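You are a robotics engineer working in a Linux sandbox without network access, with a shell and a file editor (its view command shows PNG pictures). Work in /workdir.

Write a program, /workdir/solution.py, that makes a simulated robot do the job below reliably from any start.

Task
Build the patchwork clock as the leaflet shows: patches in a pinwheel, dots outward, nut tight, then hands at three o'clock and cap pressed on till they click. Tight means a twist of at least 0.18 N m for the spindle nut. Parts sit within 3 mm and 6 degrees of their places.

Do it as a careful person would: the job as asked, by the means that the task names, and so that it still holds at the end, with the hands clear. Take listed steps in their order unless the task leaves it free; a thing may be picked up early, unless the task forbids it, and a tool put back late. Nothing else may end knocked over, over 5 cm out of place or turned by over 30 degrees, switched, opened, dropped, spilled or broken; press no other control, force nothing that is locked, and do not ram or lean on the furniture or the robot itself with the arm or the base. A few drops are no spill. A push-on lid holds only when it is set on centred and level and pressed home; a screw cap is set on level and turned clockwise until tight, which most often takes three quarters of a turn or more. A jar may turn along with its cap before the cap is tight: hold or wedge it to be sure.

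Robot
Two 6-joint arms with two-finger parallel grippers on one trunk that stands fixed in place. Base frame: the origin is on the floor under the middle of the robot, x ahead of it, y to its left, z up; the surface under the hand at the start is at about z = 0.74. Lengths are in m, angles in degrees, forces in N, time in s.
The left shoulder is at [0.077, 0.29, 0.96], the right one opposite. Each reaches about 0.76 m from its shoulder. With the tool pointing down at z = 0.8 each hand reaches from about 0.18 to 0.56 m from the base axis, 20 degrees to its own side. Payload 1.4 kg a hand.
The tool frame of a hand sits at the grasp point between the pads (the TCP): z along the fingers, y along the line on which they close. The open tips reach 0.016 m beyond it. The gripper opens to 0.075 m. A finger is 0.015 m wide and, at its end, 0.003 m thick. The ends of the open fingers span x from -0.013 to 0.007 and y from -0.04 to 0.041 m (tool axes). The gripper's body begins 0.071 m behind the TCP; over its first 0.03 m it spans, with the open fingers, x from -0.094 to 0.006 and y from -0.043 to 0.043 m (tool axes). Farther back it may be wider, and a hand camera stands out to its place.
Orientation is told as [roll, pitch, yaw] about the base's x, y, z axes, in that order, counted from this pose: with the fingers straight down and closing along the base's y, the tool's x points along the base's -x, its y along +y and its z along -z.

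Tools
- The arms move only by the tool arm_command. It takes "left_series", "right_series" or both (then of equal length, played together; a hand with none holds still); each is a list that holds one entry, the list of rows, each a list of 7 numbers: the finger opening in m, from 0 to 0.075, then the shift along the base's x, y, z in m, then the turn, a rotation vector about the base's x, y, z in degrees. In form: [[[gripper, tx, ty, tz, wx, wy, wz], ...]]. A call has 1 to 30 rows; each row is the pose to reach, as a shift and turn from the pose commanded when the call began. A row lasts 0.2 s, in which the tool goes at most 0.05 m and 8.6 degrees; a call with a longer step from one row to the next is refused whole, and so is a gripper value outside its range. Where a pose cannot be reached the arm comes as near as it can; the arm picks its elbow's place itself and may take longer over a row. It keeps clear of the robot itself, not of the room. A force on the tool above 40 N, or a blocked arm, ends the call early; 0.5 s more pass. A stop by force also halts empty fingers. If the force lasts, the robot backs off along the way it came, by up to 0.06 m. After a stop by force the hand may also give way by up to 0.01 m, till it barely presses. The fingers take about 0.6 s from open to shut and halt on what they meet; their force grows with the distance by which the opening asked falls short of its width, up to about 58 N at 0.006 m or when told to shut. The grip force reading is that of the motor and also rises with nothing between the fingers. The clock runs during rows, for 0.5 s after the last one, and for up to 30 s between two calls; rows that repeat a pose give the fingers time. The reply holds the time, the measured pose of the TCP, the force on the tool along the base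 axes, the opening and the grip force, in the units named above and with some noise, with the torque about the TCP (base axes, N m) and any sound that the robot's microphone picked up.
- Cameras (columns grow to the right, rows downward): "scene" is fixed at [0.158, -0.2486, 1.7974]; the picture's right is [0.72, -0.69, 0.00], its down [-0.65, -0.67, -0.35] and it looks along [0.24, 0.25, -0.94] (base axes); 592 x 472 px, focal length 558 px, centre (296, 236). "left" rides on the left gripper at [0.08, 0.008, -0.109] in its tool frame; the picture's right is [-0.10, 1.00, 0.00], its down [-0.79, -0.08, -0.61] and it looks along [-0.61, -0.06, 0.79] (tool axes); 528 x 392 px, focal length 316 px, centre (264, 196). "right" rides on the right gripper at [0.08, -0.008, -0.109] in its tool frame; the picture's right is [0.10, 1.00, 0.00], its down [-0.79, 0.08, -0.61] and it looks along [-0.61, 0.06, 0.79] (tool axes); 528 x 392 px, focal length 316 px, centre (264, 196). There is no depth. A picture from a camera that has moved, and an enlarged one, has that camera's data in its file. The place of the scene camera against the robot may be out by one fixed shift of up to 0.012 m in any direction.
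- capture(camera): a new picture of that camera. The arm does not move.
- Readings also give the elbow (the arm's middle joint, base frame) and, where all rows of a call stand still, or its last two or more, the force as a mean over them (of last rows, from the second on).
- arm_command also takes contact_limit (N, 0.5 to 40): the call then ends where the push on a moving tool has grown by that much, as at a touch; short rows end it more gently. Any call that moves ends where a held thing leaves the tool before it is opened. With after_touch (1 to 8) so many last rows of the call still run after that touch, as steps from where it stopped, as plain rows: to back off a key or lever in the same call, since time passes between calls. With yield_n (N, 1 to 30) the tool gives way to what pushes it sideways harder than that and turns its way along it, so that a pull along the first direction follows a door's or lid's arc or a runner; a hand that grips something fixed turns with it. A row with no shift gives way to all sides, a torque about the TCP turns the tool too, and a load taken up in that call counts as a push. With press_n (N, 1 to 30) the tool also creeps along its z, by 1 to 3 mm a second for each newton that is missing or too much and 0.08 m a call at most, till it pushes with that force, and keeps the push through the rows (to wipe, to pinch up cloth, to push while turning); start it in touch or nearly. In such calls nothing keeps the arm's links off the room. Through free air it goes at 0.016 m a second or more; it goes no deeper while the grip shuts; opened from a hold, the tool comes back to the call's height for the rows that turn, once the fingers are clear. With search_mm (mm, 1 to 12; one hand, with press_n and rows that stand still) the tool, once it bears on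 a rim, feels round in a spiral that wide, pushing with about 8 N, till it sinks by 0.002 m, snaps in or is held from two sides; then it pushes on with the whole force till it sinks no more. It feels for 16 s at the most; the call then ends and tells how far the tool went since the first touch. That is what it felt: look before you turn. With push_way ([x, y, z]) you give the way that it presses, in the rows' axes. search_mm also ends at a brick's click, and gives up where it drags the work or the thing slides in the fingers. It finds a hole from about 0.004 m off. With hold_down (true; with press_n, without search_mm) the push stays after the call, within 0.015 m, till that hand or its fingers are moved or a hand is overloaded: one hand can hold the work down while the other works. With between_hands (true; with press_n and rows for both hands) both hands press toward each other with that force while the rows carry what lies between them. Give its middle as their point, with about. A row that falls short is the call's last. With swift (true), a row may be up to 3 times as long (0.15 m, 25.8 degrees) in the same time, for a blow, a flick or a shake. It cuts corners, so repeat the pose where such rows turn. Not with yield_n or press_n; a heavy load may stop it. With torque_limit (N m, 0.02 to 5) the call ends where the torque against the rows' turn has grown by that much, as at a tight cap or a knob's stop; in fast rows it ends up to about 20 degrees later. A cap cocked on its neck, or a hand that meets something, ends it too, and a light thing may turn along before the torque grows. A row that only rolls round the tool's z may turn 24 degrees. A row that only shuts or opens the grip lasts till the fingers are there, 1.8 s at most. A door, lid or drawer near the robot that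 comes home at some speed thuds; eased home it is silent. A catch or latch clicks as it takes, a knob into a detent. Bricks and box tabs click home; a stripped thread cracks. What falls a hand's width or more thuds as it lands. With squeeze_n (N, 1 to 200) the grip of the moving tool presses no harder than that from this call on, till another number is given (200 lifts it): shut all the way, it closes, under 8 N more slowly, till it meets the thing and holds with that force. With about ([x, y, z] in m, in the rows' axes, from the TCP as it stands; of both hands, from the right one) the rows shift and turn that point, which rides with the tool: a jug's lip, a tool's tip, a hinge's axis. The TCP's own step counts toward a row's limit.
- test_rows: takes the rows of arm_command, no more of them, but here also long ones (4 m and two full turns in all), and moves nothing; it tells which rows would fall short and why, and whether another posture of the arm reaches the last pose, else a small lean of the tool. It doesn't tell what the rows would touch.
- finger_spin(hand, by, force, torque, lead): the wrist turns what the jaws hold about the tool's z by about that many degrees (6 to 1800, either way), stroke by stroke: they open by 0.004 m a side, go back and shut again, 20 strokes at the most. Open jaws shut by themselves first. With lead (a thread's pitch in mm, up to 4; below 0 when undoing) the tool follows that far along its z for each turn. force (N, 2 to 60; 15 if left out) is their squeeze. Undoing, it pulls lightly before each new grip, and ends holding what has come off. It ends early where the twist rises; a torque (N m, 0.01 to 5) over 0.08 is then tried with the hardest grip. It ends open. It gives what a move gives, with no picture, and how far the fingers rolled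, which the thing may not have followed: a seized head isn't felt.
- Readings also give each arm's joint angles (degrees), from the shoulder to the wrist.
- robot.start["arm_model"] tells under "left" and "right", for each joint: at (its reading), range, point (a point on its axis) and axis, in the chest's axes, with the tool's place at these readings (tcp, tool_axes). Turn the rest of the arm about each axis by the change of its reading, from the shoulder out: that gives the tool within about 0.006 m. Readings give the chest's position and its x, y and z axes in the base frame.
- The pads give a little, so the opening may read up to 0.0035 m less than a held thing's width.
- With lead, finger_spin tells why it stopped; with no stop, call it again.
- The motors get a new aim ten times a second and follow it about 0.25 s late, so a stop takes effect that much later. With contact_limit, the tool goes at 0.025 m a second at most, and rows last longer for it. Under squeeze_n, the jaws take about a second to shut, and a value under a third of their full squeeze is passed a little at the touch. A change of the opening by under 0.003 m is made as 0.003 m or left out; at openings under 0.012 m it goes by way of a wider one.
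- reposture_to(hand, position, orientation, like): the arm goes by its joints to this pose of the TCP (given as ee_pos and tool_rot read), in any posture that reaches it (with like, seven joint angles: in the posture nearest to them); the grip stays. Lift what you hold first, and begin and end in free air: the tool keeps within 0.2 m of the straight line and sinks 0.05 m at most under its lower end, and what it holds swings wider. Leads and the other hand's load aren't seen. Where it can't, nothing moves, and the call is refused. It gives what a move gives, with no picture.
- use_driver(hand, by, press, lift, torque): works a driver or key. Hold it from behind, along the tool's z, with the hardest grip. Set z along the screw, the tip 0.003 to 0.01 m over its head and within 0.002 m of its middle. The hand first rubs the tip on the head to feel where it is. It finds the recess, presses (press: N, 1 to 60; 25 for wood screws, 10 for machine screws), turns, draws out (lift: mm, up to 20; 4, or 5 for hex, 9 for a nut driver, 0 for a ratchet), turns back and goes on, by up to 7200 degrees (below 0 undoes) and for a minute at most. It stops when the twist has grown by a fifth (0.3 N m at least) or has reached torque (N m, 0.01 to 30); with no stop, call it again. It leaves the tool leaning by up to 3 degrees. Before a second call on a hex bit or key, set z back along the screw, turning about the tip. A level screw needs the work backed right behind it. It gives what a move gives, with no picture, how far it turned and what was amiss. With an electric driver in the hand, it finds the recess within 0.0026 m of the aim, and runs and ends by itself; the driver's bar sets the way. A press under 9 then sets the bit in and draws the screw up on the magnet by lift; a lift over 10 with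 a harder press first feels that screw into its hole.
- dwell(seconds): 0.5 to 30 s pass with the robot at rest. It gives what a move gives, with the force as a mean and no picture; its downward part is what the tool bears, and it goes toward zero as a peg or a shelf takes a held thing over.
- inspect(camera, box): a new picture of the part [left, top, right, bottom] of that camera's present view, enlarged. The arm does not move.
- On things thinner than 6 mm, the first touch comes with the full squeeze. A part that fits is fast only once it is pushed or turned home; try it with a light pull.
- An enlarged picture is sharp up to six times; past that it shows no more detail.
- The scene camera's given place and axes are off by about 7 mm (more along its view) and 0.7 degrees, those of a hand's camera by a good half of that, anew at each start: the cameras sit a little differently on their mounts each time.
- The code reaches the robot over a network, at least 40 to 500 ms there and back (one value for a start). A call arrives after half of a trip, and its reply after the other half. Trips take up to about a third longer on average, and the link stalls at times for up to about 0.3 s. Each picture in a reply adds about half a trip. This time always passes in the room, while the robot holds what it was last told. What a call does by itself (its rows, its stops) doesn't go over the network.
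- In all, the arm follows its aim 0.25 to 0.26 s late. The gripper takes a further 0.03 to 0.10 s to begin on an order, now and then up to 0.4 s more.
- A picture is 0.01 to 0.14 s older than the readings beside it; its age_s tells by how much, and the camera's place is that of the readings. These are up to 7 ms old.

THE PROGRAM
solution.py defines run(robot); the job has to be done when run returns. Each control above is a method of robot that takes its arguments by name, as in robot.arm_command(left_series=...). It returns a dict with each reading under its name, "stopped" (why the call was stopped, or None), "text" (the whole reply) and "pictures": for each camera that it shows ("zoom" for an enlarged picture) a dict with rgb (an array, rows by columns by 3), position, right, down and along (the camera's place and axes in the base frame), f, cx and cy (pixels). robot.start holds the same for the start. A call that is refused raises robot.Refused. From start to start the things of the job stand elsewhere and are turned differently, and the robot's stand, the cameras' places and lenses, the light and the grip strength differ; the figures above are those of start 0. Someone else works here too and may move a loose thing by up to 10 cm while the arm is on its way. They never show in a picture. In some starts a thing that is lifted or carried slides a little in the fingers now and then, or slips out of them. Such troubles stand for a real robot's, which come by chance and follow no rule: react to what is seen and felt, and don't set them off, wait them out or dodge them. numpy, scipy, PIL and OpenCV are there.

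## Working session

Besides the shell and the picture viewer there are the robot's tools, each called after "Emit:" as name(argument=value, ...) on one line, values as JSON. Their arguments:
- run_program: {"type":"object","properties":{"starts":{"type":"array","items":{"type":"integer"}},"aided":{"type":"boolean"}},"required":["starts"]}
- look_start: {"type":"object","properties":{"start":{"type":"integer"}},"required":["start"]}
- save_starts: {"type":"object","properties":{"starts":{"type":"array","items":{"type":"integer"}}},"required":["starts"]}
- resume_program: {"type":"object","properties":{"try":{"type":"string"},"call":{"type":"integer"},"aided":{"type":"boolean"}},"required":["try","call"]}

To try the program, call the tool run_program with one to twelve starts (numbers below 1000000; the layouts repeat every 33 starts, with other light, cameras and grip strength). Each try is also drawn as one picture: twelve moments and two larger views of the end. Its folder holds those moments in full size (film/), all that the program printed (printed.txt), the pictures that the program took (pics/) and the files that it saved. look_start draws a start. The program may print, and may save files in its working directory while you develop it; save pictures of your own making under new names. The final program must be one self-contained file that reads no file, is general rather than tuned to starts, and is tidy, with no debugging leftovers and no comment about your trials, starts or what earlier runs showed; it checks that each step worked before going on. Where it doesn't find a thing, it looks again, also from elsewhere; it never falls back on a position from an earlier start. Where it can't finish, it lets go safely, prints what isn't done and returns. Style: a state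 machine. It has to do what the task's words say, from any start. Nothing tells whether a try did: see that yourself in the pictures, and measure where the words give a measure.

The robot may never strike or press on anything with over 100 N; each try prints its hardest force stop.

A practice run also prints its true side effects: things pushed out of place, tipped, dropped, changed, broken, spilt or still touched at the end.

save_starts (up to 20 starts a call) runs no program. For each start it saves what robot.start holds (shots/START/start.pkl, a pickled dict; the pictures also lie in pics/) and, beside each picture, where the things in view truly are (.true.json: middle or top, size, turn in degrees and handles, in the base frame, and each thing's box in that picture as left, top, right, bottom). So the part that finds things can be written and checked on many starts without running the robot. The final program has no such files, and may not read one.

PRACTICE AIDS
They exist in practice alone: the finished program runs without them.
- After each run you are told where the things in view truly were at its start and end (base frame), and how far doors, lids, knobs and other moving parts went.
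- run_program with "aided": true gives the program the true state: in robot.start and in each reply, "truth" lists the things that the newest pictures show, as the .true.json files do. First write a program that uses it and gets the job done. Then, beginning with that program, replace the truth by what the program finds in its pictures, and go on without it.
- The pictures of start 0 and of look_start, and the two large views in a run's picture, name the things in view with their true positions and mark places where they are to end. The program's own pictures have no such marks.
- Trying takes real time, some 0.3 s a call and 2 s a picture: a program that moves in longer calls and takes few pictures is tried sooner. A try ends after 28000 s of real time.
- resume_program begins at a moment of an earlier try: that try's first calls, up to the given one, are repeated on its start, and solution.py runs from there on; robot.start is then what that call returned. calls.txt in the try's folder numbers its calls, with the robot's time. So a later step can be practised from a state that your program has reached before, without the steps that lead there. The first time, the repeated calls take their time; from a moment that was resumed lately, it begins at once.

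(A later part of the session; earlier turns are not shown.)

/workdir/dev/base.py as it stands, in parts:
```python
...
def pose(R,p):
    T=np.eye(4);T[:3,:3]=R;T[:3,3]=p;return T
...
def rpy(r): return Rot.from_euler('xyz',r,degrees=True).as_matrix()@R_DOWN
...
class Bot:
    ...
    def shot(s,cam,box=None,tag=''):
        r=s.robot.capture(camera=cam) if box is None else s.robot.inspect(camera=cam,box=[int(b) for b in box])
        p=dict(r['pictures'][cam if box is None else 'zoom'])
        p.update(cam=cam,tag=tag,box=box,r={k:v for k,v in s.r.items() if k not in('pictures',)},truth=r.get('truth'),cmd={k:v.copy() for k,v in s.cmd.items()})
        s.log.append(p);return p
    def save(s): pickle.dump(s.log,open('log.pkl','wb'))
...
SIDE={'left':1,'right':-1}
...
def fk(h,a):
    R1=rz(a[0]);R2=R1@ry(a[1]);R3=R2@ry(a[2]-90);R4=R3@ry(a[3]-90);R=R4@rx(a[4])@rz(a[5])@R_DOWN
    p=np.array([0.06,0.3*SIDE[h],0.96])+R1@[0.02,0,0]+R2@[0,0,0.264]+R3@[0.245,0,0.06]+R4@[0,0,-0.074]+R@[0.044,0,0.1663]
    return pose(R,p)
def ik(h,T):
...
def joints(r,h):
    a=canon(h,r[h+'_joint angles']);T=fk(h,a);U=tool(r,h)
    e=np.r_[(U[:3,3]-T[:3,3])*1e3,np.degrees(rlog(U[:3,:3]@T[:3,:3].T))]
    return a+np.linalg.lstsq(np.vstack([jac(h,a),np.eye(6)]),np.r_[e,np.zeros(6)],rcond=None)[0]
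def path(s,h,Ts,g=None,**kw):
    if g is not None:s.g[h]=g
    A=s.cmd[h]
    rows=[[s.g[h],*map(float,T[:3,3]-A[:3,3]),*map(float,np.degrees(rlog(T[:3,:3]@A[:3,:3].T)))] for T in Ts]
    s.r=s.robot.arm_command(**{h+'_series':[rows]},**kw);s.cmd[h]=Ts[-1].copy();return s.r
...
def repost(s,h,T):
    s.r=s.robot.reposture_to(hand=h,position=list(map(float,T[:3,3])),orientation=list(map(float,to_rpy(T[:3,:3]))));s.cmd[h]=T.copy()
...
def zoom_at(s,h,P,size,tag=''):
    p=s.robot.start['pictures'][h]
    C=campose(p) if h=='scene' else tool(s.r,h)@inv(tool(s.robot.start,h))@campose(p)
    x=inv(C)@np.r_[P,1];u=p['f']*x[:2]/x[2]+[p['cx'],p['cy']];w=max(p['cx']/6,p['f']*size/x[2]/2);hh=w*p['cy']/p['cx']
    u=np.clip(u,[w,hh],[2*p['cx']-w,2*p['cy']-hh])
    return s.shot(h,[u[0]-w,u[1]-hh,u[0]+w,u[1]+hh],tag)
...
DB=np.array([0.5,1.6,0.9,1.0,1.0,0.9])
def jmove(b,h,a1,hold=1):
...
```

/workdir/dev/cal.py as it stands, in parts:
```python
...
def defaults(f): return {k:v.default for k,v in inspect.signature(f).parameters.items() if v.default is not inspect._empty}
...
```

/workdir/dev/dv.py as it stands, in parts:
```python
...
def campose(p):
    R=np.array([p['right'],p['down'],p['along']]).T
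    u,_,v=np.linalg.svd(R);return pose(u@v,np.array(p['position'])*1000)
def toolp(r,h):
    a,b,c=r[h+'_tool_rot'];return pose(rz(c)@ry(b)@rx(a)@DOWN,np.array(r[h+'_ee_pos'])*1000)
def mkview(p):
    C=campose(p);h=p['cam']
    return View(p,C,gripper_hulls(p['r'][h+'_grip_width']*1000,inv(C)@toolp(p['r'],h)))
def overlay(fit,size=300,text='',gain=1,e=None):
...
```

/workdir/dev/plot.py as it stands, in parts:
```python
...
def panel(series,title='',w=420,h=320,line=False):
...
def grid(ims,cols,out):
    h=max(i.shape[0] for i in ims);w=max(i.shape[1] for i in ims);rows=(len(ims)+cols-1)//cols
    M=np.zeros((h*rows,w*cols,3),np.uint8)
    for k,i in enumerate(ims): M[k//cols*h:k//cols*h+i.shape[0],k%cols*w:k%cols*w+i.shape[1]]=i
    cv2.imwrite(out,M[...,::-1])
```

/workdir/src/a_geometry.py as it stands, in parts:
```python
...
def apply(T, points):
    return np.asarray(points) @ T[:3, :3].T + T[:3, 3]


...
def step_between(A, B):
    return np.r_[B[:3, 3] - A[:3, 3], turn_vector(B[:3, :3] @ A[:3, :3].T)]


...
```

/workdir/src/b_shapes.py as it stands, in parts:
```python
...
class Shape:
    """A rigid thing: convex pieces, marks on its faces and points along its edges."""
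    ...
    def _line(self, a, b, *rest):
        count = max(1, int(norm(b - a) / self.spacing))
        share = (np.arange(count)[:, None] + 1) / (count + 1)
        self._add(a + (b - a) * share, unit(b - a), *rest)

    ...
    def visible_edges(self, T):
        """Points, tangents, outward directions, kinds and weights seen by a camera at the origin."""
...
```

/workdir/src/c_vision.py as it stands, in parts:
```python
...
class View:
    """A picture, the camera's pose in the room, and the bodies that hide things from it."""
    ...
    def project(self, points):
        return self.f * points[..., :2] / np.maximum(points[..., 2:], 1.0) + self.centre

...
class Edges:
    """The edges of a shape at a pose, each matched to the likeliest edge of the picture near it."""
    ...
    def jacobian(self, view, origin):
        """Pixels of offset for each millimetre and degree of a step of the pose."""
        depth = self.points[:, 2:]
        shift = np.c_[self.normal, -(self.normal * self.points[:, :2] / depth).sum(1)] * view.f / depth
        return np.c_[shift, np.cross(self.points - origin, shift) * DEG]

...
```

View /workdir/dev/m1.png

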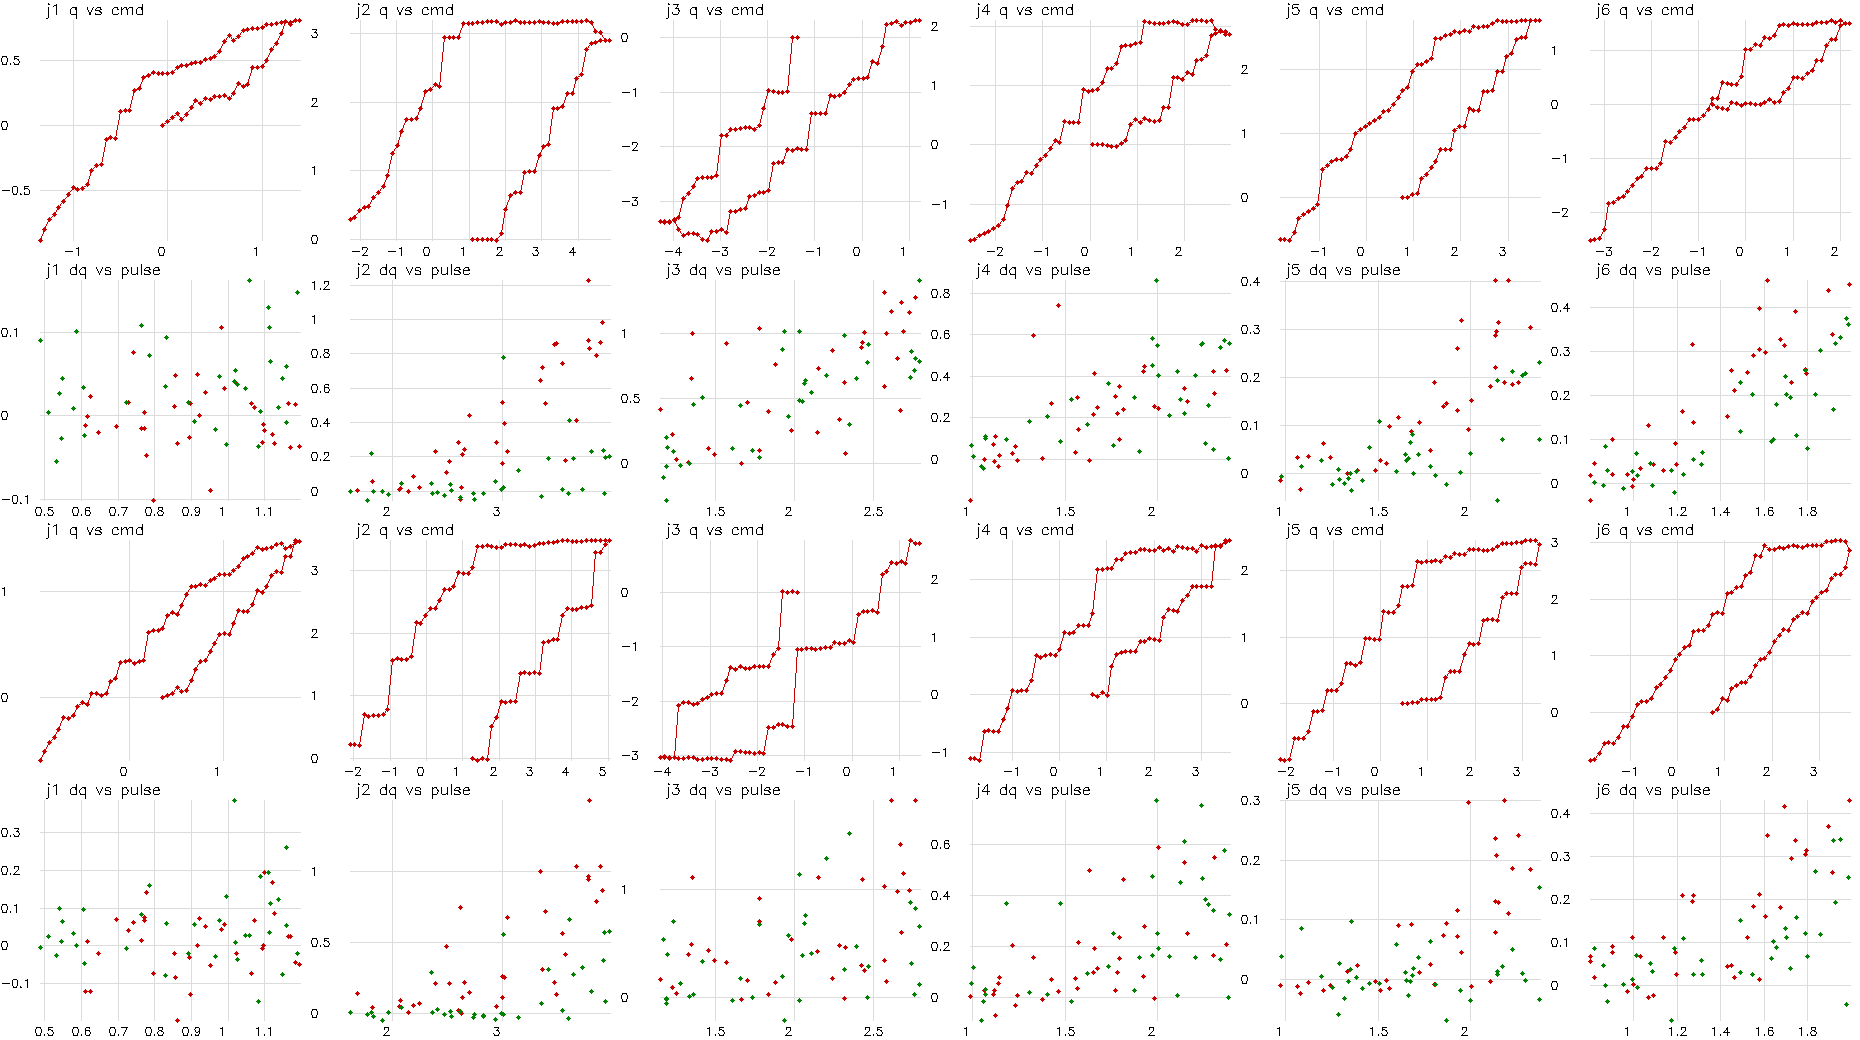

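```bash
cd /workdir && cat > solution.py <<'E'
import sys; sys.path.insert(0,'/workdir/dev')
from base import *
def run(robot):
    b=Bot(robot);out=[]
    try: go(b,out)
    finally: pickle.dump(out,open('out.pkl','wb'));b.save()
def go(b,out):
    rng=np.random.default_rng(int(b.r['left_ee_pos'][0]*10000))
    for h in('left','right'):
        s=SIDE[h];b.repost(h,pose(rpy([0,0,0]),[0.25,0.38*s,0.97]))
    for h in('left','right'):
        for g in(0.075,0.05,0.025,0.012,0.075):
            b.path(h,[b.cmd[h]]*2,g);b.shot(h,tag='own')
            if g!=0.075: b.zoom_at(h,np.array(b.r[h+'_ee_pos']),g+0.04,'ownz')
    h='left' if rng.random()<.5 else 'right';s=SIDE[h]
    home=ik(h,pose(rpy([0,-5,-30*s]),[0.40,0.12*s,0.93]));jmove(b,h,home)
    for i in range(190):
        q=joints(b.r,h);mode=['pulse','g0','g1','g2','pulse'][i%5]
        sg=np.where(rng.random(6)<0.5+(home-q)/8,1,-1)
        if mode=='pulse':
            d=np.exp(rng.uniform(np.log(.05),np.log(1.3),6))*(rng.random(6)<[.5,.5,.5,.9,.9,.9])
            A=sg*(d>0)*(np.where(sg>0,[0.9,2.3,1.2,1.15,1.55,1.05],[0.9,3.2,1.2,1.15,1.65,1.15])+d/[0.35,0.6,0.6,0.38,0.35,0.42])
            rows=[q,q+A,q+sg*d]
        else:
            d=np.exp(rng.uniform(np.log(.2),np.log(4),6))
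            A=sg*(d+np.where(sg>0,DB,DB+[0,.4,0,0,0,0]))
            rows=[q,q+A-sg*d*2/3,q+A-sg*d/3,q+A]+{'g0':[],'g1':[q+A,q+sg*d],'g2':[q+A,q+A,q+sg*d]}[mode]
        t=b.r['time_s']
        try: b.path(h,[fk(h,r) for r in rows])
        except b.robot.Refused: continue
        out.append((mode,sg*d,A,joints(b.r,h)-q,b.r['time_s']-t,np.r_[b.r[h+'_ft_force'],b.r[h+'_ft_torque']],rows[-1],joints(b.r,h),h))
E
```

```text
(no output)
```

Emit:
run_program(starts=[1,2,4,6])

```text
start 1: the program ran to its end; ended at 349 s after 219 calls; force stops 0; side effects: none; picture: runs/013_start1/film.png
truly, at the start (base frame, m): clock board middle [0.443, -0.009, 0.782], turned -89.0 degrees; clock patch middle [0.357, 0.148, 0.756], turned 98.0 degrees; clock patch middle [0.36, 0.234, 0.757], turned -36.0 degrees; clock patch middle [0.574, 0.178, 0.756], turned -179.0 degrees; clock patch middle [0.576, 0.283, 0.756], turned 41.0 degrees; hour strip middle [0.562, -0.136, 0.753], turned -87.0 degrees; hour strip middle [0.55, -0.202, 0.753], turned -90.0 degrees; hour strip middle [0.558, -0.284, 0.753], turned 58.0 degrees; hour strip middle [0.476, -0.258, 0.753], turned -86.0 degrees; centre square middle [0.423, -0.128, 0.755], turned 49.0 degrees; spindle nut middle [0.458, -0.204, 0.75], turned 125.0 degrees; hour hand middle [0.381, -0.182, 0.757], turned 166.0 degrees; minute hand middle [0.28, -0.267, 0.744], turned -141.0 degrees; clock parts board middle [0.48, -0.23, 0.746], turned -90.0 degrees; patch board middle [0.465, 0.215, 0.743], turned -90.0 degrees
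truly, at the end (base frame, m): clock board middle [0.443, -0.009, 0.782], turned -89.0 degrees; clock patch middle [0.357, 0.148, 0.756], turned 98.0 degrees; clock patch middle [0.36, 0.234, 0.757], turned -36.0 degrees; clock patch middle [0.574, 0.178, 0.756], turned -179.0 degrees; clock patch middle [0.576, 0.283, 0.756], turned 41.0 degrees; hour strip middle [0.562, -0.136, 0.753], turned -87.0 degrees; hour strip middle [0.55, -0.202, 0.753], turned -90.0 degrees; hour strip middle [0.558, -0.284, 0.753], turned 58.0 degrees; hour strip middle [0.476, -0.258, 0.753], turned -86.0 degrees; centre square middle [0.423, -0.128, 0.755], turned 49.0 degrees; spindle nut middle [0.458, -0.204, 0.75], turned 125.0 degrees; hour hand middle [0.381, -0.182, 0.757], turned 166.0 degrees; minute hand middle [0.28, -0.267, 0.744], turned -141.0 degrees; clock parts board middle [0.48, -0.23, 0.746], turned -90.0 degrees; patch board middle [0.465, 0.215, 0.743], turned -90.0 degrees; clock leaflet middle [0.762, -0.081, 0.873], turned -91.0 degrees

start 2: the program ran to its end; ended at 325 s after 219 calls; force stops 0; side effects: none; picture: runs/013_start2/film.png
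truly, at the start (base frame, m): clock board middle [0.457, 0.05, 0.782], turned -90.0 degrees; clock patch middle [0.378, 0.178, 0.758], turned 12.0 degrees; clock patch middle [0.386, 0.313, 0.758], turned -45.0 degrees; clock patch middle [0.556, 0.25, 0.758], turned -147.0 degrees; clock patch middle [0.496, 0.343, 0.758], turned -60.0 degrees; hour strip middle [0.534, -0.095, 0.753], turned 0.0 degrees; hour strip middle [0.55, -0.152, 0.753], turned -90.0 degrees; hour strip middle [0.55, -0.208, 0.753], turned -90.0 degrees; hour strip middle [0.584, -0.28, 0.753], turned 19.0 degrees; centre square middle [0.478, -0.106, 0.755], turned 73.0 degrees; spindle nut middle [0.46, -0.18, 0.75], turned 180.0 degrees; hour hand middle [0.419, -0.124, 0.75], turned -87.0 degrees; minute hand middle [0.231, -0.169, 0.744], turned -3.0 degrees; spindle cap middle [0.435, -0.266, 0.752], turned -72.0 degrees; patch board middle [0.465, 0.265, 0.743], turned -90.0 degrees; clock parts board middle [0.48, -0.18, 0.746], turned -90.0 degrees
truly, at the end (base frame, m): clock board middle [0.457, 0.05, 0.782], turned -90.0 degrees; clock patch middle [0.378, 0.178, 0.758], turned 12.0 degrees; clock patch middle [0.386, 0.313, 0.758], turned -45.0 degrees; clock patch middle [0.556, 0.25, 0.758], turned -147.0 degrees; clock patch middle [0.496, 0.343, 0.758], turned -60.0 degrees; hour strip middle [0.534, -0.095, 0.753], turned 0.0 degrees; hour strip middle [0.55, -0.152, 0.753], turned -90.0 degrees; hour strip middle [0.55, -0.208, 0.753], turned -90.0 degrees; hour strip middle [0.584, -0.28, 0.753], turned 19.0 degrees; centre square middle [0.478, -0.106, 0.755], turned 73.0 degrees; spindle nut middle [0.46, -0.18, 0.75], turned 180.0 degrees; hour hand middle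 [0.419, -0.124, 0.75], turned -87.0 degrees; minute hand middle [0.231, -0.169, 0.744], turned -3.0 degrees; spindle cap middle [0.435, -0.266, 0.752], turned -72.0 degrees; patch board middle [0.465, 0.265, 0.743], turned -90.0 degrees; clock parts board middle [0.48, -0.18, 0.746], turned -90.0 degrees

start 4: the program ran to its end; ended at 308 s after 219 calls; force stops 0; side effects: none; picture: runs/013_start4/film.png
truly, at the start (base frame, m): clock board middle [0.506, 0.156, 0.782], turned -90.0 degrees; clock patch middle [0.422, 0.314, 0.758], turned -28.0 degrees; clock patch middle [0.423, 0.448, 0.758], turned -69.0 degrees; clock patch middle [0.605, 0.317, 0.758], turned 49.0 degrees; clock patch middle [0.625, 0.43, 0.756], turned 113.0 degrees; hour strip middle [0.497, -0.083, 0.753], turned -109.0 degrees; hour strip middle [0.592, -0.057, 0.753], turned -93.0 degrees; hour strip middle [0.589, -0.113, 0.753], turned -93.0 degrees; hour strip middle [0.608, -0.177, 0.753], turned 149.0 degrees; centre square middle [0.483, 0.006, 0.755], turned -124.0 degrees; spindle nut middle [0.534, -0.131, 0.75], turned -6.0 degrees; hour hand middle [0.432, 0.008, 0.757], turned 92.0 degrees; minute hand middle [0.431, -0.144, 0.758], turned 94.0 degrees; spindle cap middle [0.497, -0.15, 0.752], turned 177.0 degrees; patch board middle [0.515, 0.365, 0.743], turned -90.0 degrees; clock parts board middle [0.521, -0.081, 0.746], turned -93.0 degrees
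truly, at the end (base frame, m): clock board middle [0.506, 0.156, 0.782], turned -90.0 degrees; clock patch middle [0.422, 0.314, 0.758], turned -28.0 degrees; clock patch middle [0.423, 0.448, 0.758], turned -69.0 degrees; clock patch middle [0.605, 0.317, 0.758], turned 49.0 degrees; clock patch middle [0.625, 0.43, 0.756], turned 113.0 degrees; hour strip middle [0.497, -0.083, 0.753], turned -109.0 degrees; hour strip middle [0.592, -0.057, 0.753], turned -93.0 degrees; hour strip middle [0.589, -0.113, 0.753], turned -93.0 degrees; hour strip middle [0.608, -0.177, 0.753], turned 149.0 degrees; centre square middle [0.483, 0.006, 0.755], turned -124.0 degrees; spindle nut middle [0.534, -0.131, 0.75], turned -6.0 degrees; hour hand middle [0.432, 0.008, 0.757], turned 92.0 degrees; minute hand middle [0.431, -0.144, 0.758], turned 94.0 degrees; spindle cap middle [0.497, -0.15, 0.752], turned 177.0 degrees; clock parts board middle [0.521, -0.081, 0.746], turned -93.0 degrees; patch board middle [0.515, 0.365, 0.743], turned -90.0 degrees

start 6: the program ran to its end; ended at 309 s after 219 calls; force stops 0; side effects: none; picture: runs/013_start6/film.png
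truly, at the start (base frame, m): clock board middle [0.51, 0.055, 0.782], turned -93.0 degrees; clock patch middle [0.425, 0.229, 0.758], turned 139.0 degrees; clock patch middle [0.411, 0.336, 0.756], turned -81.0 degrees; clock patch middle [0.601, 0.195, 0.758], turned 152.0 degrees; clock patch middle [0.558, 0.279, 0.758], turned -13.0 degrees; hour strip middle [0.624, -0.098, 0.753], turned -105.0 degrees; hour strip middle [0.568, -0.099, 0.753], turned 177.0 degrees; hour strip middle [0.618, -0.171, 0.753], turned 18.0 degrees; hour strip middle [0.546, -0.268, 0.753], turned 134.0 degrees; centre square middle [0.562, -0.205, 0.755], turned -78.0 degrees; spindle nut middle [0.498, -0.155, 0.75], turned 82.0 degrees; hour hand middle [0.435, -0.114, 0.757], turned -90.0 degrees; minute hand middle [0.364, -0.244, 0.744], turned -168.0 degrees; spindle cap middle [0.491, -0.282, 0.752], turned -78.0 degrees; patch board middle [0.519, 0.268, 0.743], turned -89.0 degrees
truly, at the end (base frame, m): clock board middle [0.51, 0.055, 0.782], turned -93.0 degrees; clock patch middle [0.425, 0.229, 0.758], turned 139.0 degrees; clock patch middle [0.411, 0.336, 0.756], turned -81.0 degrees; clock patch middle [0.601, 0.195, 0.758], turned 152.0 degrees; clock patch middle [0.558, 0.279, 0.758], turned -13.0 degrees; hour strip middle [0.624, -0.098, 0.753], turned -105.0 degrees; hour strip middle [0.568, -0.099, 0.753], turned 177.0 degrees; hour strip middle [0.618, -0.171, 0.753], turned 18.0 degrees; hour strip middle [0.546, -0.268, 0.753], turned 134.0 degrees; centre square middle [0.562, -0.205, 0.755], turned -78.0 degrees; spindle nut middle [0.498, -0.155, 0.75], turned 82.0 degrees; hour hand middle [0.435, -0.114, 0.757], turned -90.0 degrees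; minute hand middle [0.364, -0.244, 0.744], turned -168.0 degrees; spindle cap middle [0.491, -0.282, 0.752], turned -78.0 degrees; clock parts board middle [0.53, -0.18, 0.746], turned -90.0 degrees; patch board middle [0.519, 0.268, 0.743], turned -89.0 degrees
```

```bash
cd /workdir/dev && cat > t9.py <<'E'
from base import *
from plot import *
import glob
np.set_printoptions(precision=2,suppress=True,linewidth=200)
O=[pickle.load(open(f,'rb')) for f in sorted(glob.glob('../runs/013*/out.pkl'))];ims=[]
for mode in('pulse','g1','g2'):
    for j in range(6):
        S=[]
        for o in O:
            D=np.array([x[1][j] for x in o if x[0]==mode]);Q=np.array([x[3][j] for x in o if x[0]==mode]);S.append((D,Q if mode=='pulse' else Q-D))
        ims.append(panel(S,f'{mode} j{j+1}',310,280))
grid(ims,6,'m1.png')
for mode in('g0','g1','g2'):
    for o in O:
        D=np.array([x[1] for x in o if x[0]==mode]);E=np.array([x[3] for x in o if x[0]==mode])-D
        m=[np.array([(s*E[s*D[:,j]>0.8,j]).mean() for j in range(6)]) for s in(1,-1)]
        sd=np.array([np.mean([(E[s*D[:,j]>0.8,j]).std() for s in(1,-1)]) for j in range(6)])
        print(mode,o[0][-1][0],*m,sd)
E
python3 t9.py
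```

```text
g0 r [ 0.13  0.02  0.23 -0.46 -0.02  0.03] [ 0.02  0.27 -0.56 -0.12 -0.    0.08] [0.08 0.22 0.38 0.22 0.11 0.16]
g0 l [-0.03  0.14 -0.2   0.02 -0.15  0.06] [ 0.03 -0.08 -0.13 -0.26 -0.14  0.08] [0.09 0.16 0.27 0.17 0.12 0.13]
g0 l [ 0.06  0.14  0.14 -0.47 -0.36  0.03] [ 0.07  0.22 -0.49 -0.21 -0.24 -0.09] [0.1  0.26 0.29 0.19 0.12 0.17]
g0 r [-0.05  0.05  0.11 -0.31 -0.35  0.12] [ 0.04  0.07 -0.26 -0.25 -0.31  0.03] [0.13 0.23 0.42 0.29 0.1  0.12]
g1 r [-0.06 -0.    0.11 -0.46 -0.05  0.02] [-0.03  0.22 -0.55 -0.31 -0.18 -0.06] [0.09 0.12 0.26 0.14 0.07 0.1 ]
g1 l [-0.07  0.06 -0.05 -0.16 -0.26 -0.01] [-0.06 -0.16 -0.15 -0.19 -0.21 -0.04] [0.09 0.17 0.27 0.13 0.09 0.12]
g1 l [-0.05  0.11  0.41 -0.6  -0.47 -0.05] [ 0.01  0.12 -0.24 -0.48 -0.35 -0.14] [0.07 0.2  0.37 0.21 0.12 0.07]
g1 r [-0.11 -0.13 -0.17 -0.46 -0.39  0.04] [-0.1  -0.26 -0.34 -0.41 -0.44 -0.04] [0.1  0.22 0.31 0.17 0.08 0.09]
g2 r [-0.03  0.12  0.1  -0.49 -0.03  0.09] [-0.06  0.03 -0.45 -0.05 -0.02  0.06] [0.11 0.2  0.21 0.19 0.12 0.18]
g2 l [-0.08  0.2  -0.08 -0.05 -0.13  0.11] [-0.01 -0.23  0.22 -0.27 -0.1   0.05] [0.06 0.16 0.2  0.15 0.11 0.13]
g2 l [-0.02  0.11  0.16 -0.53 -0.31  0.02] [-0.05  0.13 -0.27 -0.33 -0.33 -0.02] [0.11 0.26 0.37 0.23 0.08 0.12]
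g2 r [-0.1  -0.05  0.28 -0.34 -0.33  0.1 ] [-0.07  0.05 -0.42 -0.18 -0.29  0.05] [0.11 0.19 0.39 0.22 0.08 0.15]
```

View /workdir/dev/m1.png

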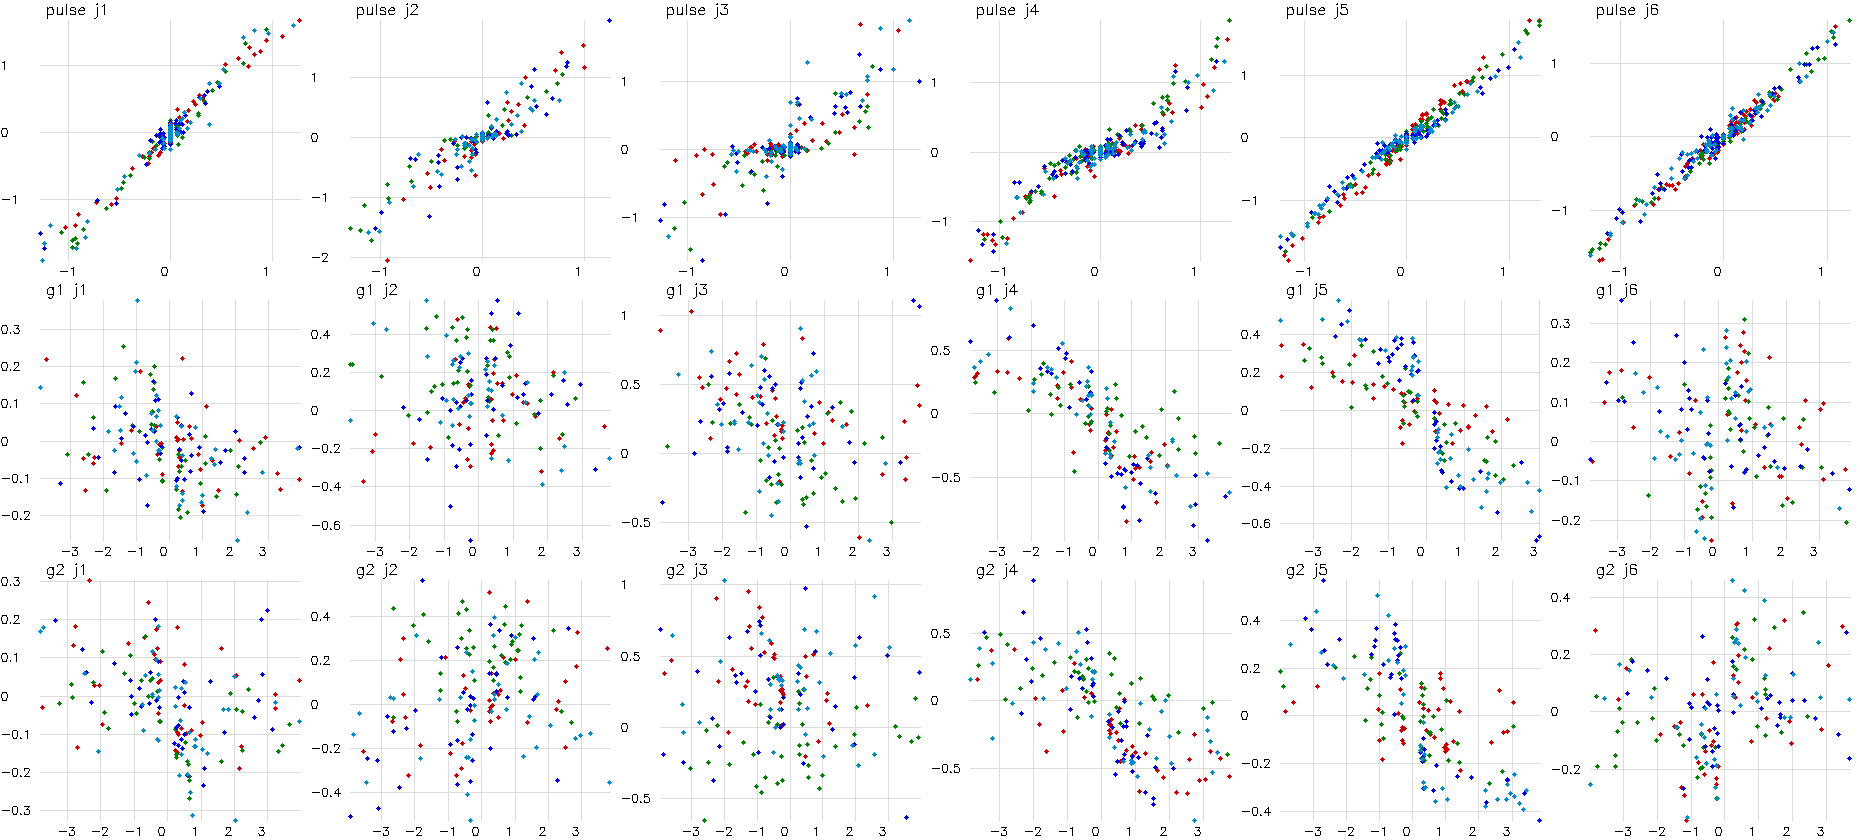

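```bash
cd /workdir/dev && cat > t10.py <<'E'
from dv import *
ims=[]
for f in sorted(glob.glob('../runs/013*/log.pkl'))[:3]:
    L=pickle.load(open(f,'rb'))
    for p in [L[2],L[4],L[14]]:
        v=mkview(p);im=(255*(p['rgb']/255.)**.6).astype(np.uint8);T=inv(v.camera)@toolp(p['r'],p['cam']);w=p['r'][p['cam']+'_grip_width']*500
        for s in(1,-1):
            for k in range(3):
                P=np.array([[(r,s*w,z),(6.5,s*w,z),(6.5,s*(w+t),z)][k] for z,r,t in FINGER_SECTIONS[:5]])
                cv2.polylines(im,[v.project(apply(T,P)).round().astype(np.int32)],False,(255,0,0))
        cv2.putText(im,f'{2*w:.1f}',(5,20),0,.6,(255,255,0));ims.append(im)
    for p in (L[0],L[8]): print((inv(toolp(p['r'],p['cam']))@campose(p))[:3,3],p['f'],end=' ')
    print()
grid(ims,3,'m1.png')
E
python3 t10.py
```

```text
[  80.57    8.03 -108.45] 316.5 [  79.14   -8.52 -108.73] 316.5 
[  80.85    8.5  -108.8 ] 316.5 [  79.06   -8.55 -108.51] 316.5 
[  80.45    8.32 -108.63] 316.5 [  79.26   -8.51 -108.66] 316.5 
```

View /workdir/dev/m1.png

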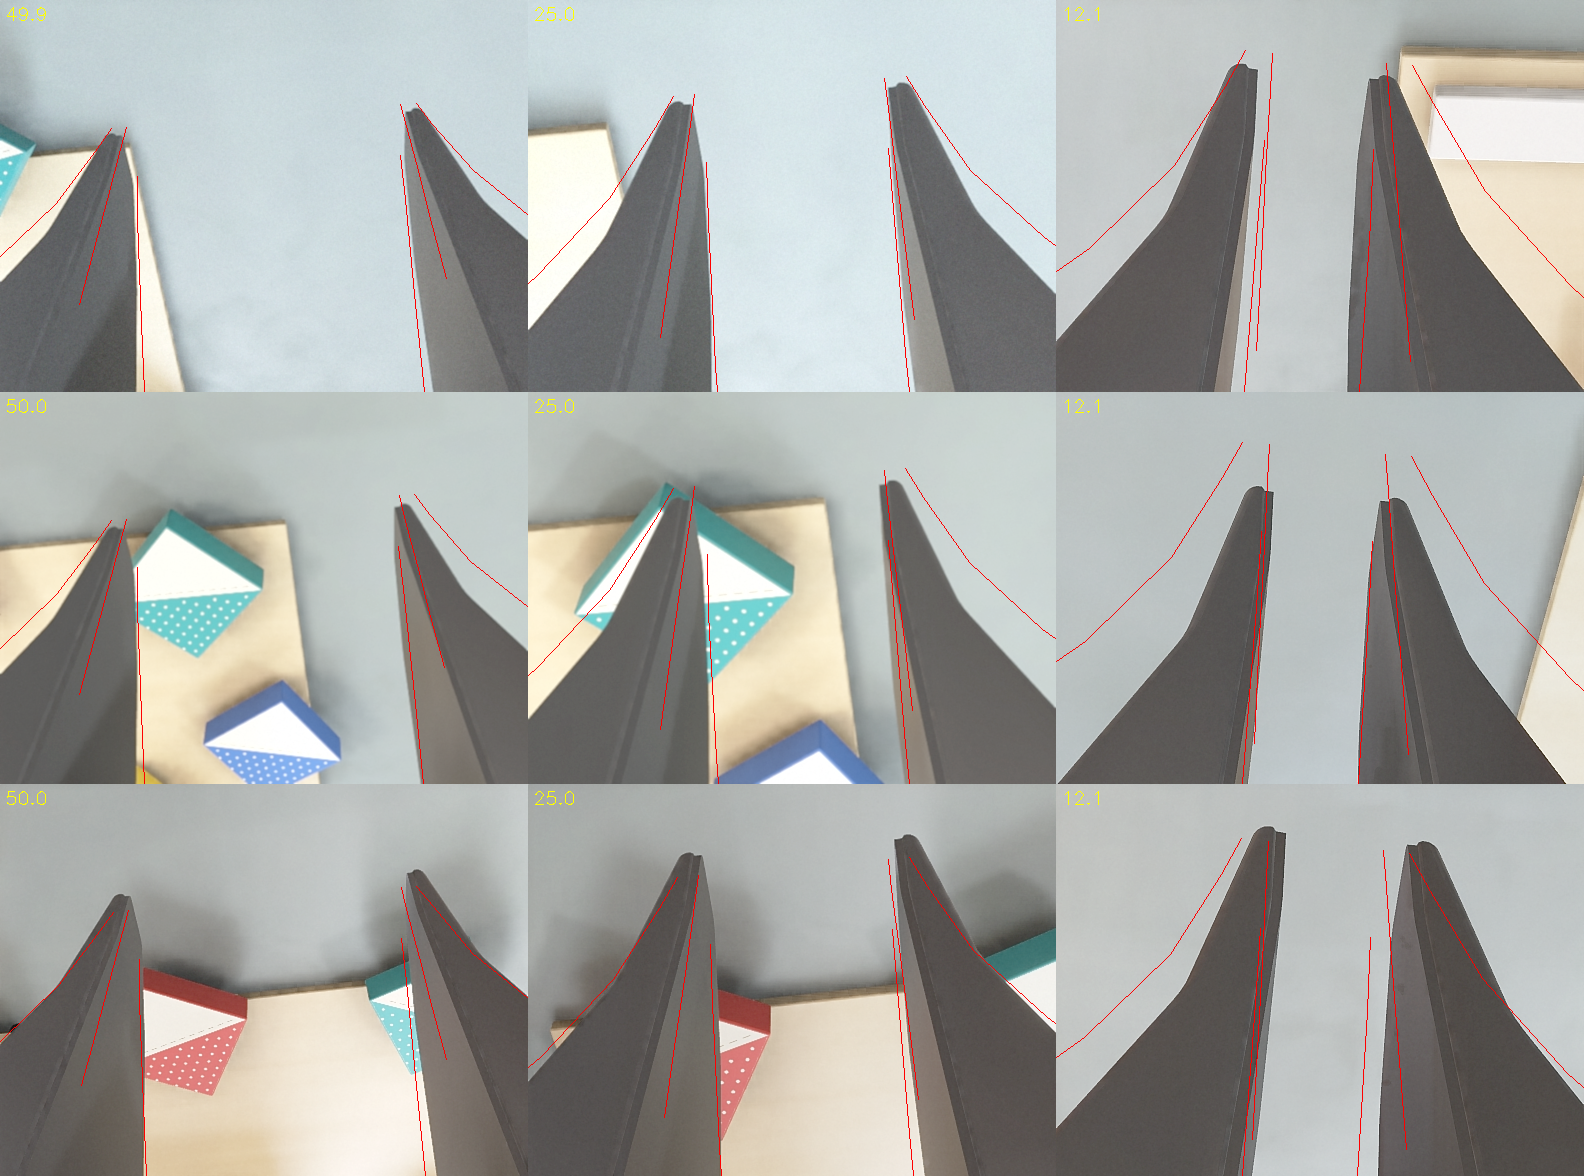

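```bash
cd /workdir/dev && cat > cal3.py <<'E'
from cal import *
class Multi:
    pass
def fingers_shape(opening,t0=2.8,t1=6.6,z1=-6.0,t2=22.0,r0=-5.0,r1=-42.0,tip=15.8):
    shape=Shape("black",0.8)
    for s in(-1,1):
        w=opening/2
        for a,b,out,wt in (((6.5,t0,14),(6.5,t1,z1),Y,1),((6.5,t1,z1),(6.5,t2,-35),Y,.5),((r0,0,14),(r1,0,-30),-Y,.3),((5.5,0,tip),(5.5,2.45,tip),X,8)):
            a,b=((np.array(p)+Y*w)*(1,s,1) for p in(a,b))
            shape._line(a,b,out*(1,s,1),X,0,DARK_INSIDE,wt)
    return shape
dat=[]
for f in sorted(glob.glob('../runs/013*/log.pkl')):
    for p in pickle.load(open(f,'rb')):
        w=p['r'][p['cam']+'_grip_width']*1000
        if w>20 and (p['tag']=='ownz' or w>70): dat.append((View(p,campose(p)),inv(campose(p))@toolp(p['r'],p['cam']),w,p['cam']))
n0=len(dat)
for s in range(33):
    r=pickle.load(open(f'../shots/{s}/start.pkl','rb'))
    for h in('left','right'):
        p=r['pictures'][h];dat.append((View(p,campose(p)),inv(campose(p))@toolp(r,h),r[h+'_grip_width']*1000,h))
par=defaults(fingers_shape);free='t0 t1 z1 t2 r0 r1'.split()
for it in range(8):
    F=[Fit(v,fingers_shape(w,**par),T,8,spread=(5,.3)) for v,T,w,h in dat]
    H=np.eye(6)*.3;g=np.zeros(6)
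    groups=[range(i,i+3) for i in range(0,n0,3)]+[[i] for i in range(n0,len(dat))]
    for G in groups:
        Js=[];Ds=[];ws=[];os_=[]
        for i in G:
            v,T0,w,h=dat[i];f=F[i];T=f.T;sh=f.shape;e=Edges(v,sh,T,6)
            P0=sh.visible_edges(T)[0];idx=[np.argmin(norm(P0-p,axis=1)) for p in e.points]
            Ds.append(np.array([((v.project(fingers_shape(w,**{**par,k:par[k]+1e-5}).visible_edges(T)[0])-v.project(P0))[idx]*e.normal).sum(1)/1e-5 for k in free]).T)
            J=e.jacobian(v,T[:3,3]);Js.append(J);ws.append(e.weight*e.quality/(1+(e.offset/2)**2)**2/4);os_.append(e.offset+J@step_between(T0,T))
        J,D,w,o=np.vstack(Js),np.vstack(Ds),np.concatenate(ws),np.concatenate(os_)
        A=(J.T*w)@J+np.diag([1/9]*3+[1/.09]*3);B=(J.T*w)@D
        H+=(D.T*w)@D-B.T@np.linalg.solve(A,B);g+=(D.T*w)@o-B.T@np.linalg.solve(A,(J.T*w)@o)
    for k,d in zip(free,np.linalg.solve(H,g)): par[k]+=d
print({k:round(float(v),2) for k,v in par.items()})
S=np.array([np.r_[step_between(d[1],f.T),f.score] for d,f in zip(dat,F)])
print(S[:12]);print(S[n0::2].mean(0),S[n0+1::2].mean(0),S[n0:].std(0),np.abs(S[n0:]).max(0),np.sort(S[:,6])[:10])
grid([overlay(f,500) for f in F[:3]+sorted(F,key=lambda f:f.score)[:3]],3,'m1.png')
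E
python3 cal3.py
```

```text
{'t0': 2.66, 't1': 7.41, 'z1': -12.55, 't2': 16.77, 'r0': -7.38, 'r1': -37.73, 'tip': 15.8}
[[ 0.01  0.81 -3.93 -0.04 -0.05 -0.04  0.93]
 [ 0.01  0.79 -4.4  -0.05  0.01 -0.12  0.83]
 [ 0.05  0.48 -4.35  0.21 -0.13 -0.    0.79]
 [ 0.04  0.74 -4.   -0.05 -0.06  0.02  0.92]
 [-1.54  0.23  3.73  0.08 -0.23 -0.36  0.93]
 [-1.47  0.35  3.15  0.08 -0.31 -0.31  0.82]
 [-1.52  0.09  2.97  0.24 -0.3  -0.3   0.81]
 [-1.51  0.29  4.15  0.15 -0.14 -0.42  0.9 ]
 [-0.81  0.67  1.69 -0.09  0.13  0.25  0.89]
 [-0.85  0.7   1.4  -0.02  0.2   0.27  0.84]
 [-0.69  0.35  1.51  0.16  0.06  0.4   0.76]
 [-0.95  0.89  1.67 -0.11  0.17  0.26  0.89]]
[ 0.75 -0.63 -0.35 -0.05  0.08  0.05  0.91] [-1.15  0.21  2.87 -0.03 -0.04  0.05  0.91] [2.71 2.34 4.6  0.12 0.13 0.2  0.04] [ 7.69  6.98 11.98  0.31  0.31  0.62  0.96] [0.71 0.73 0.76 0.76 0.77 0.79 0.79 0.8  0.8  0.81]
```

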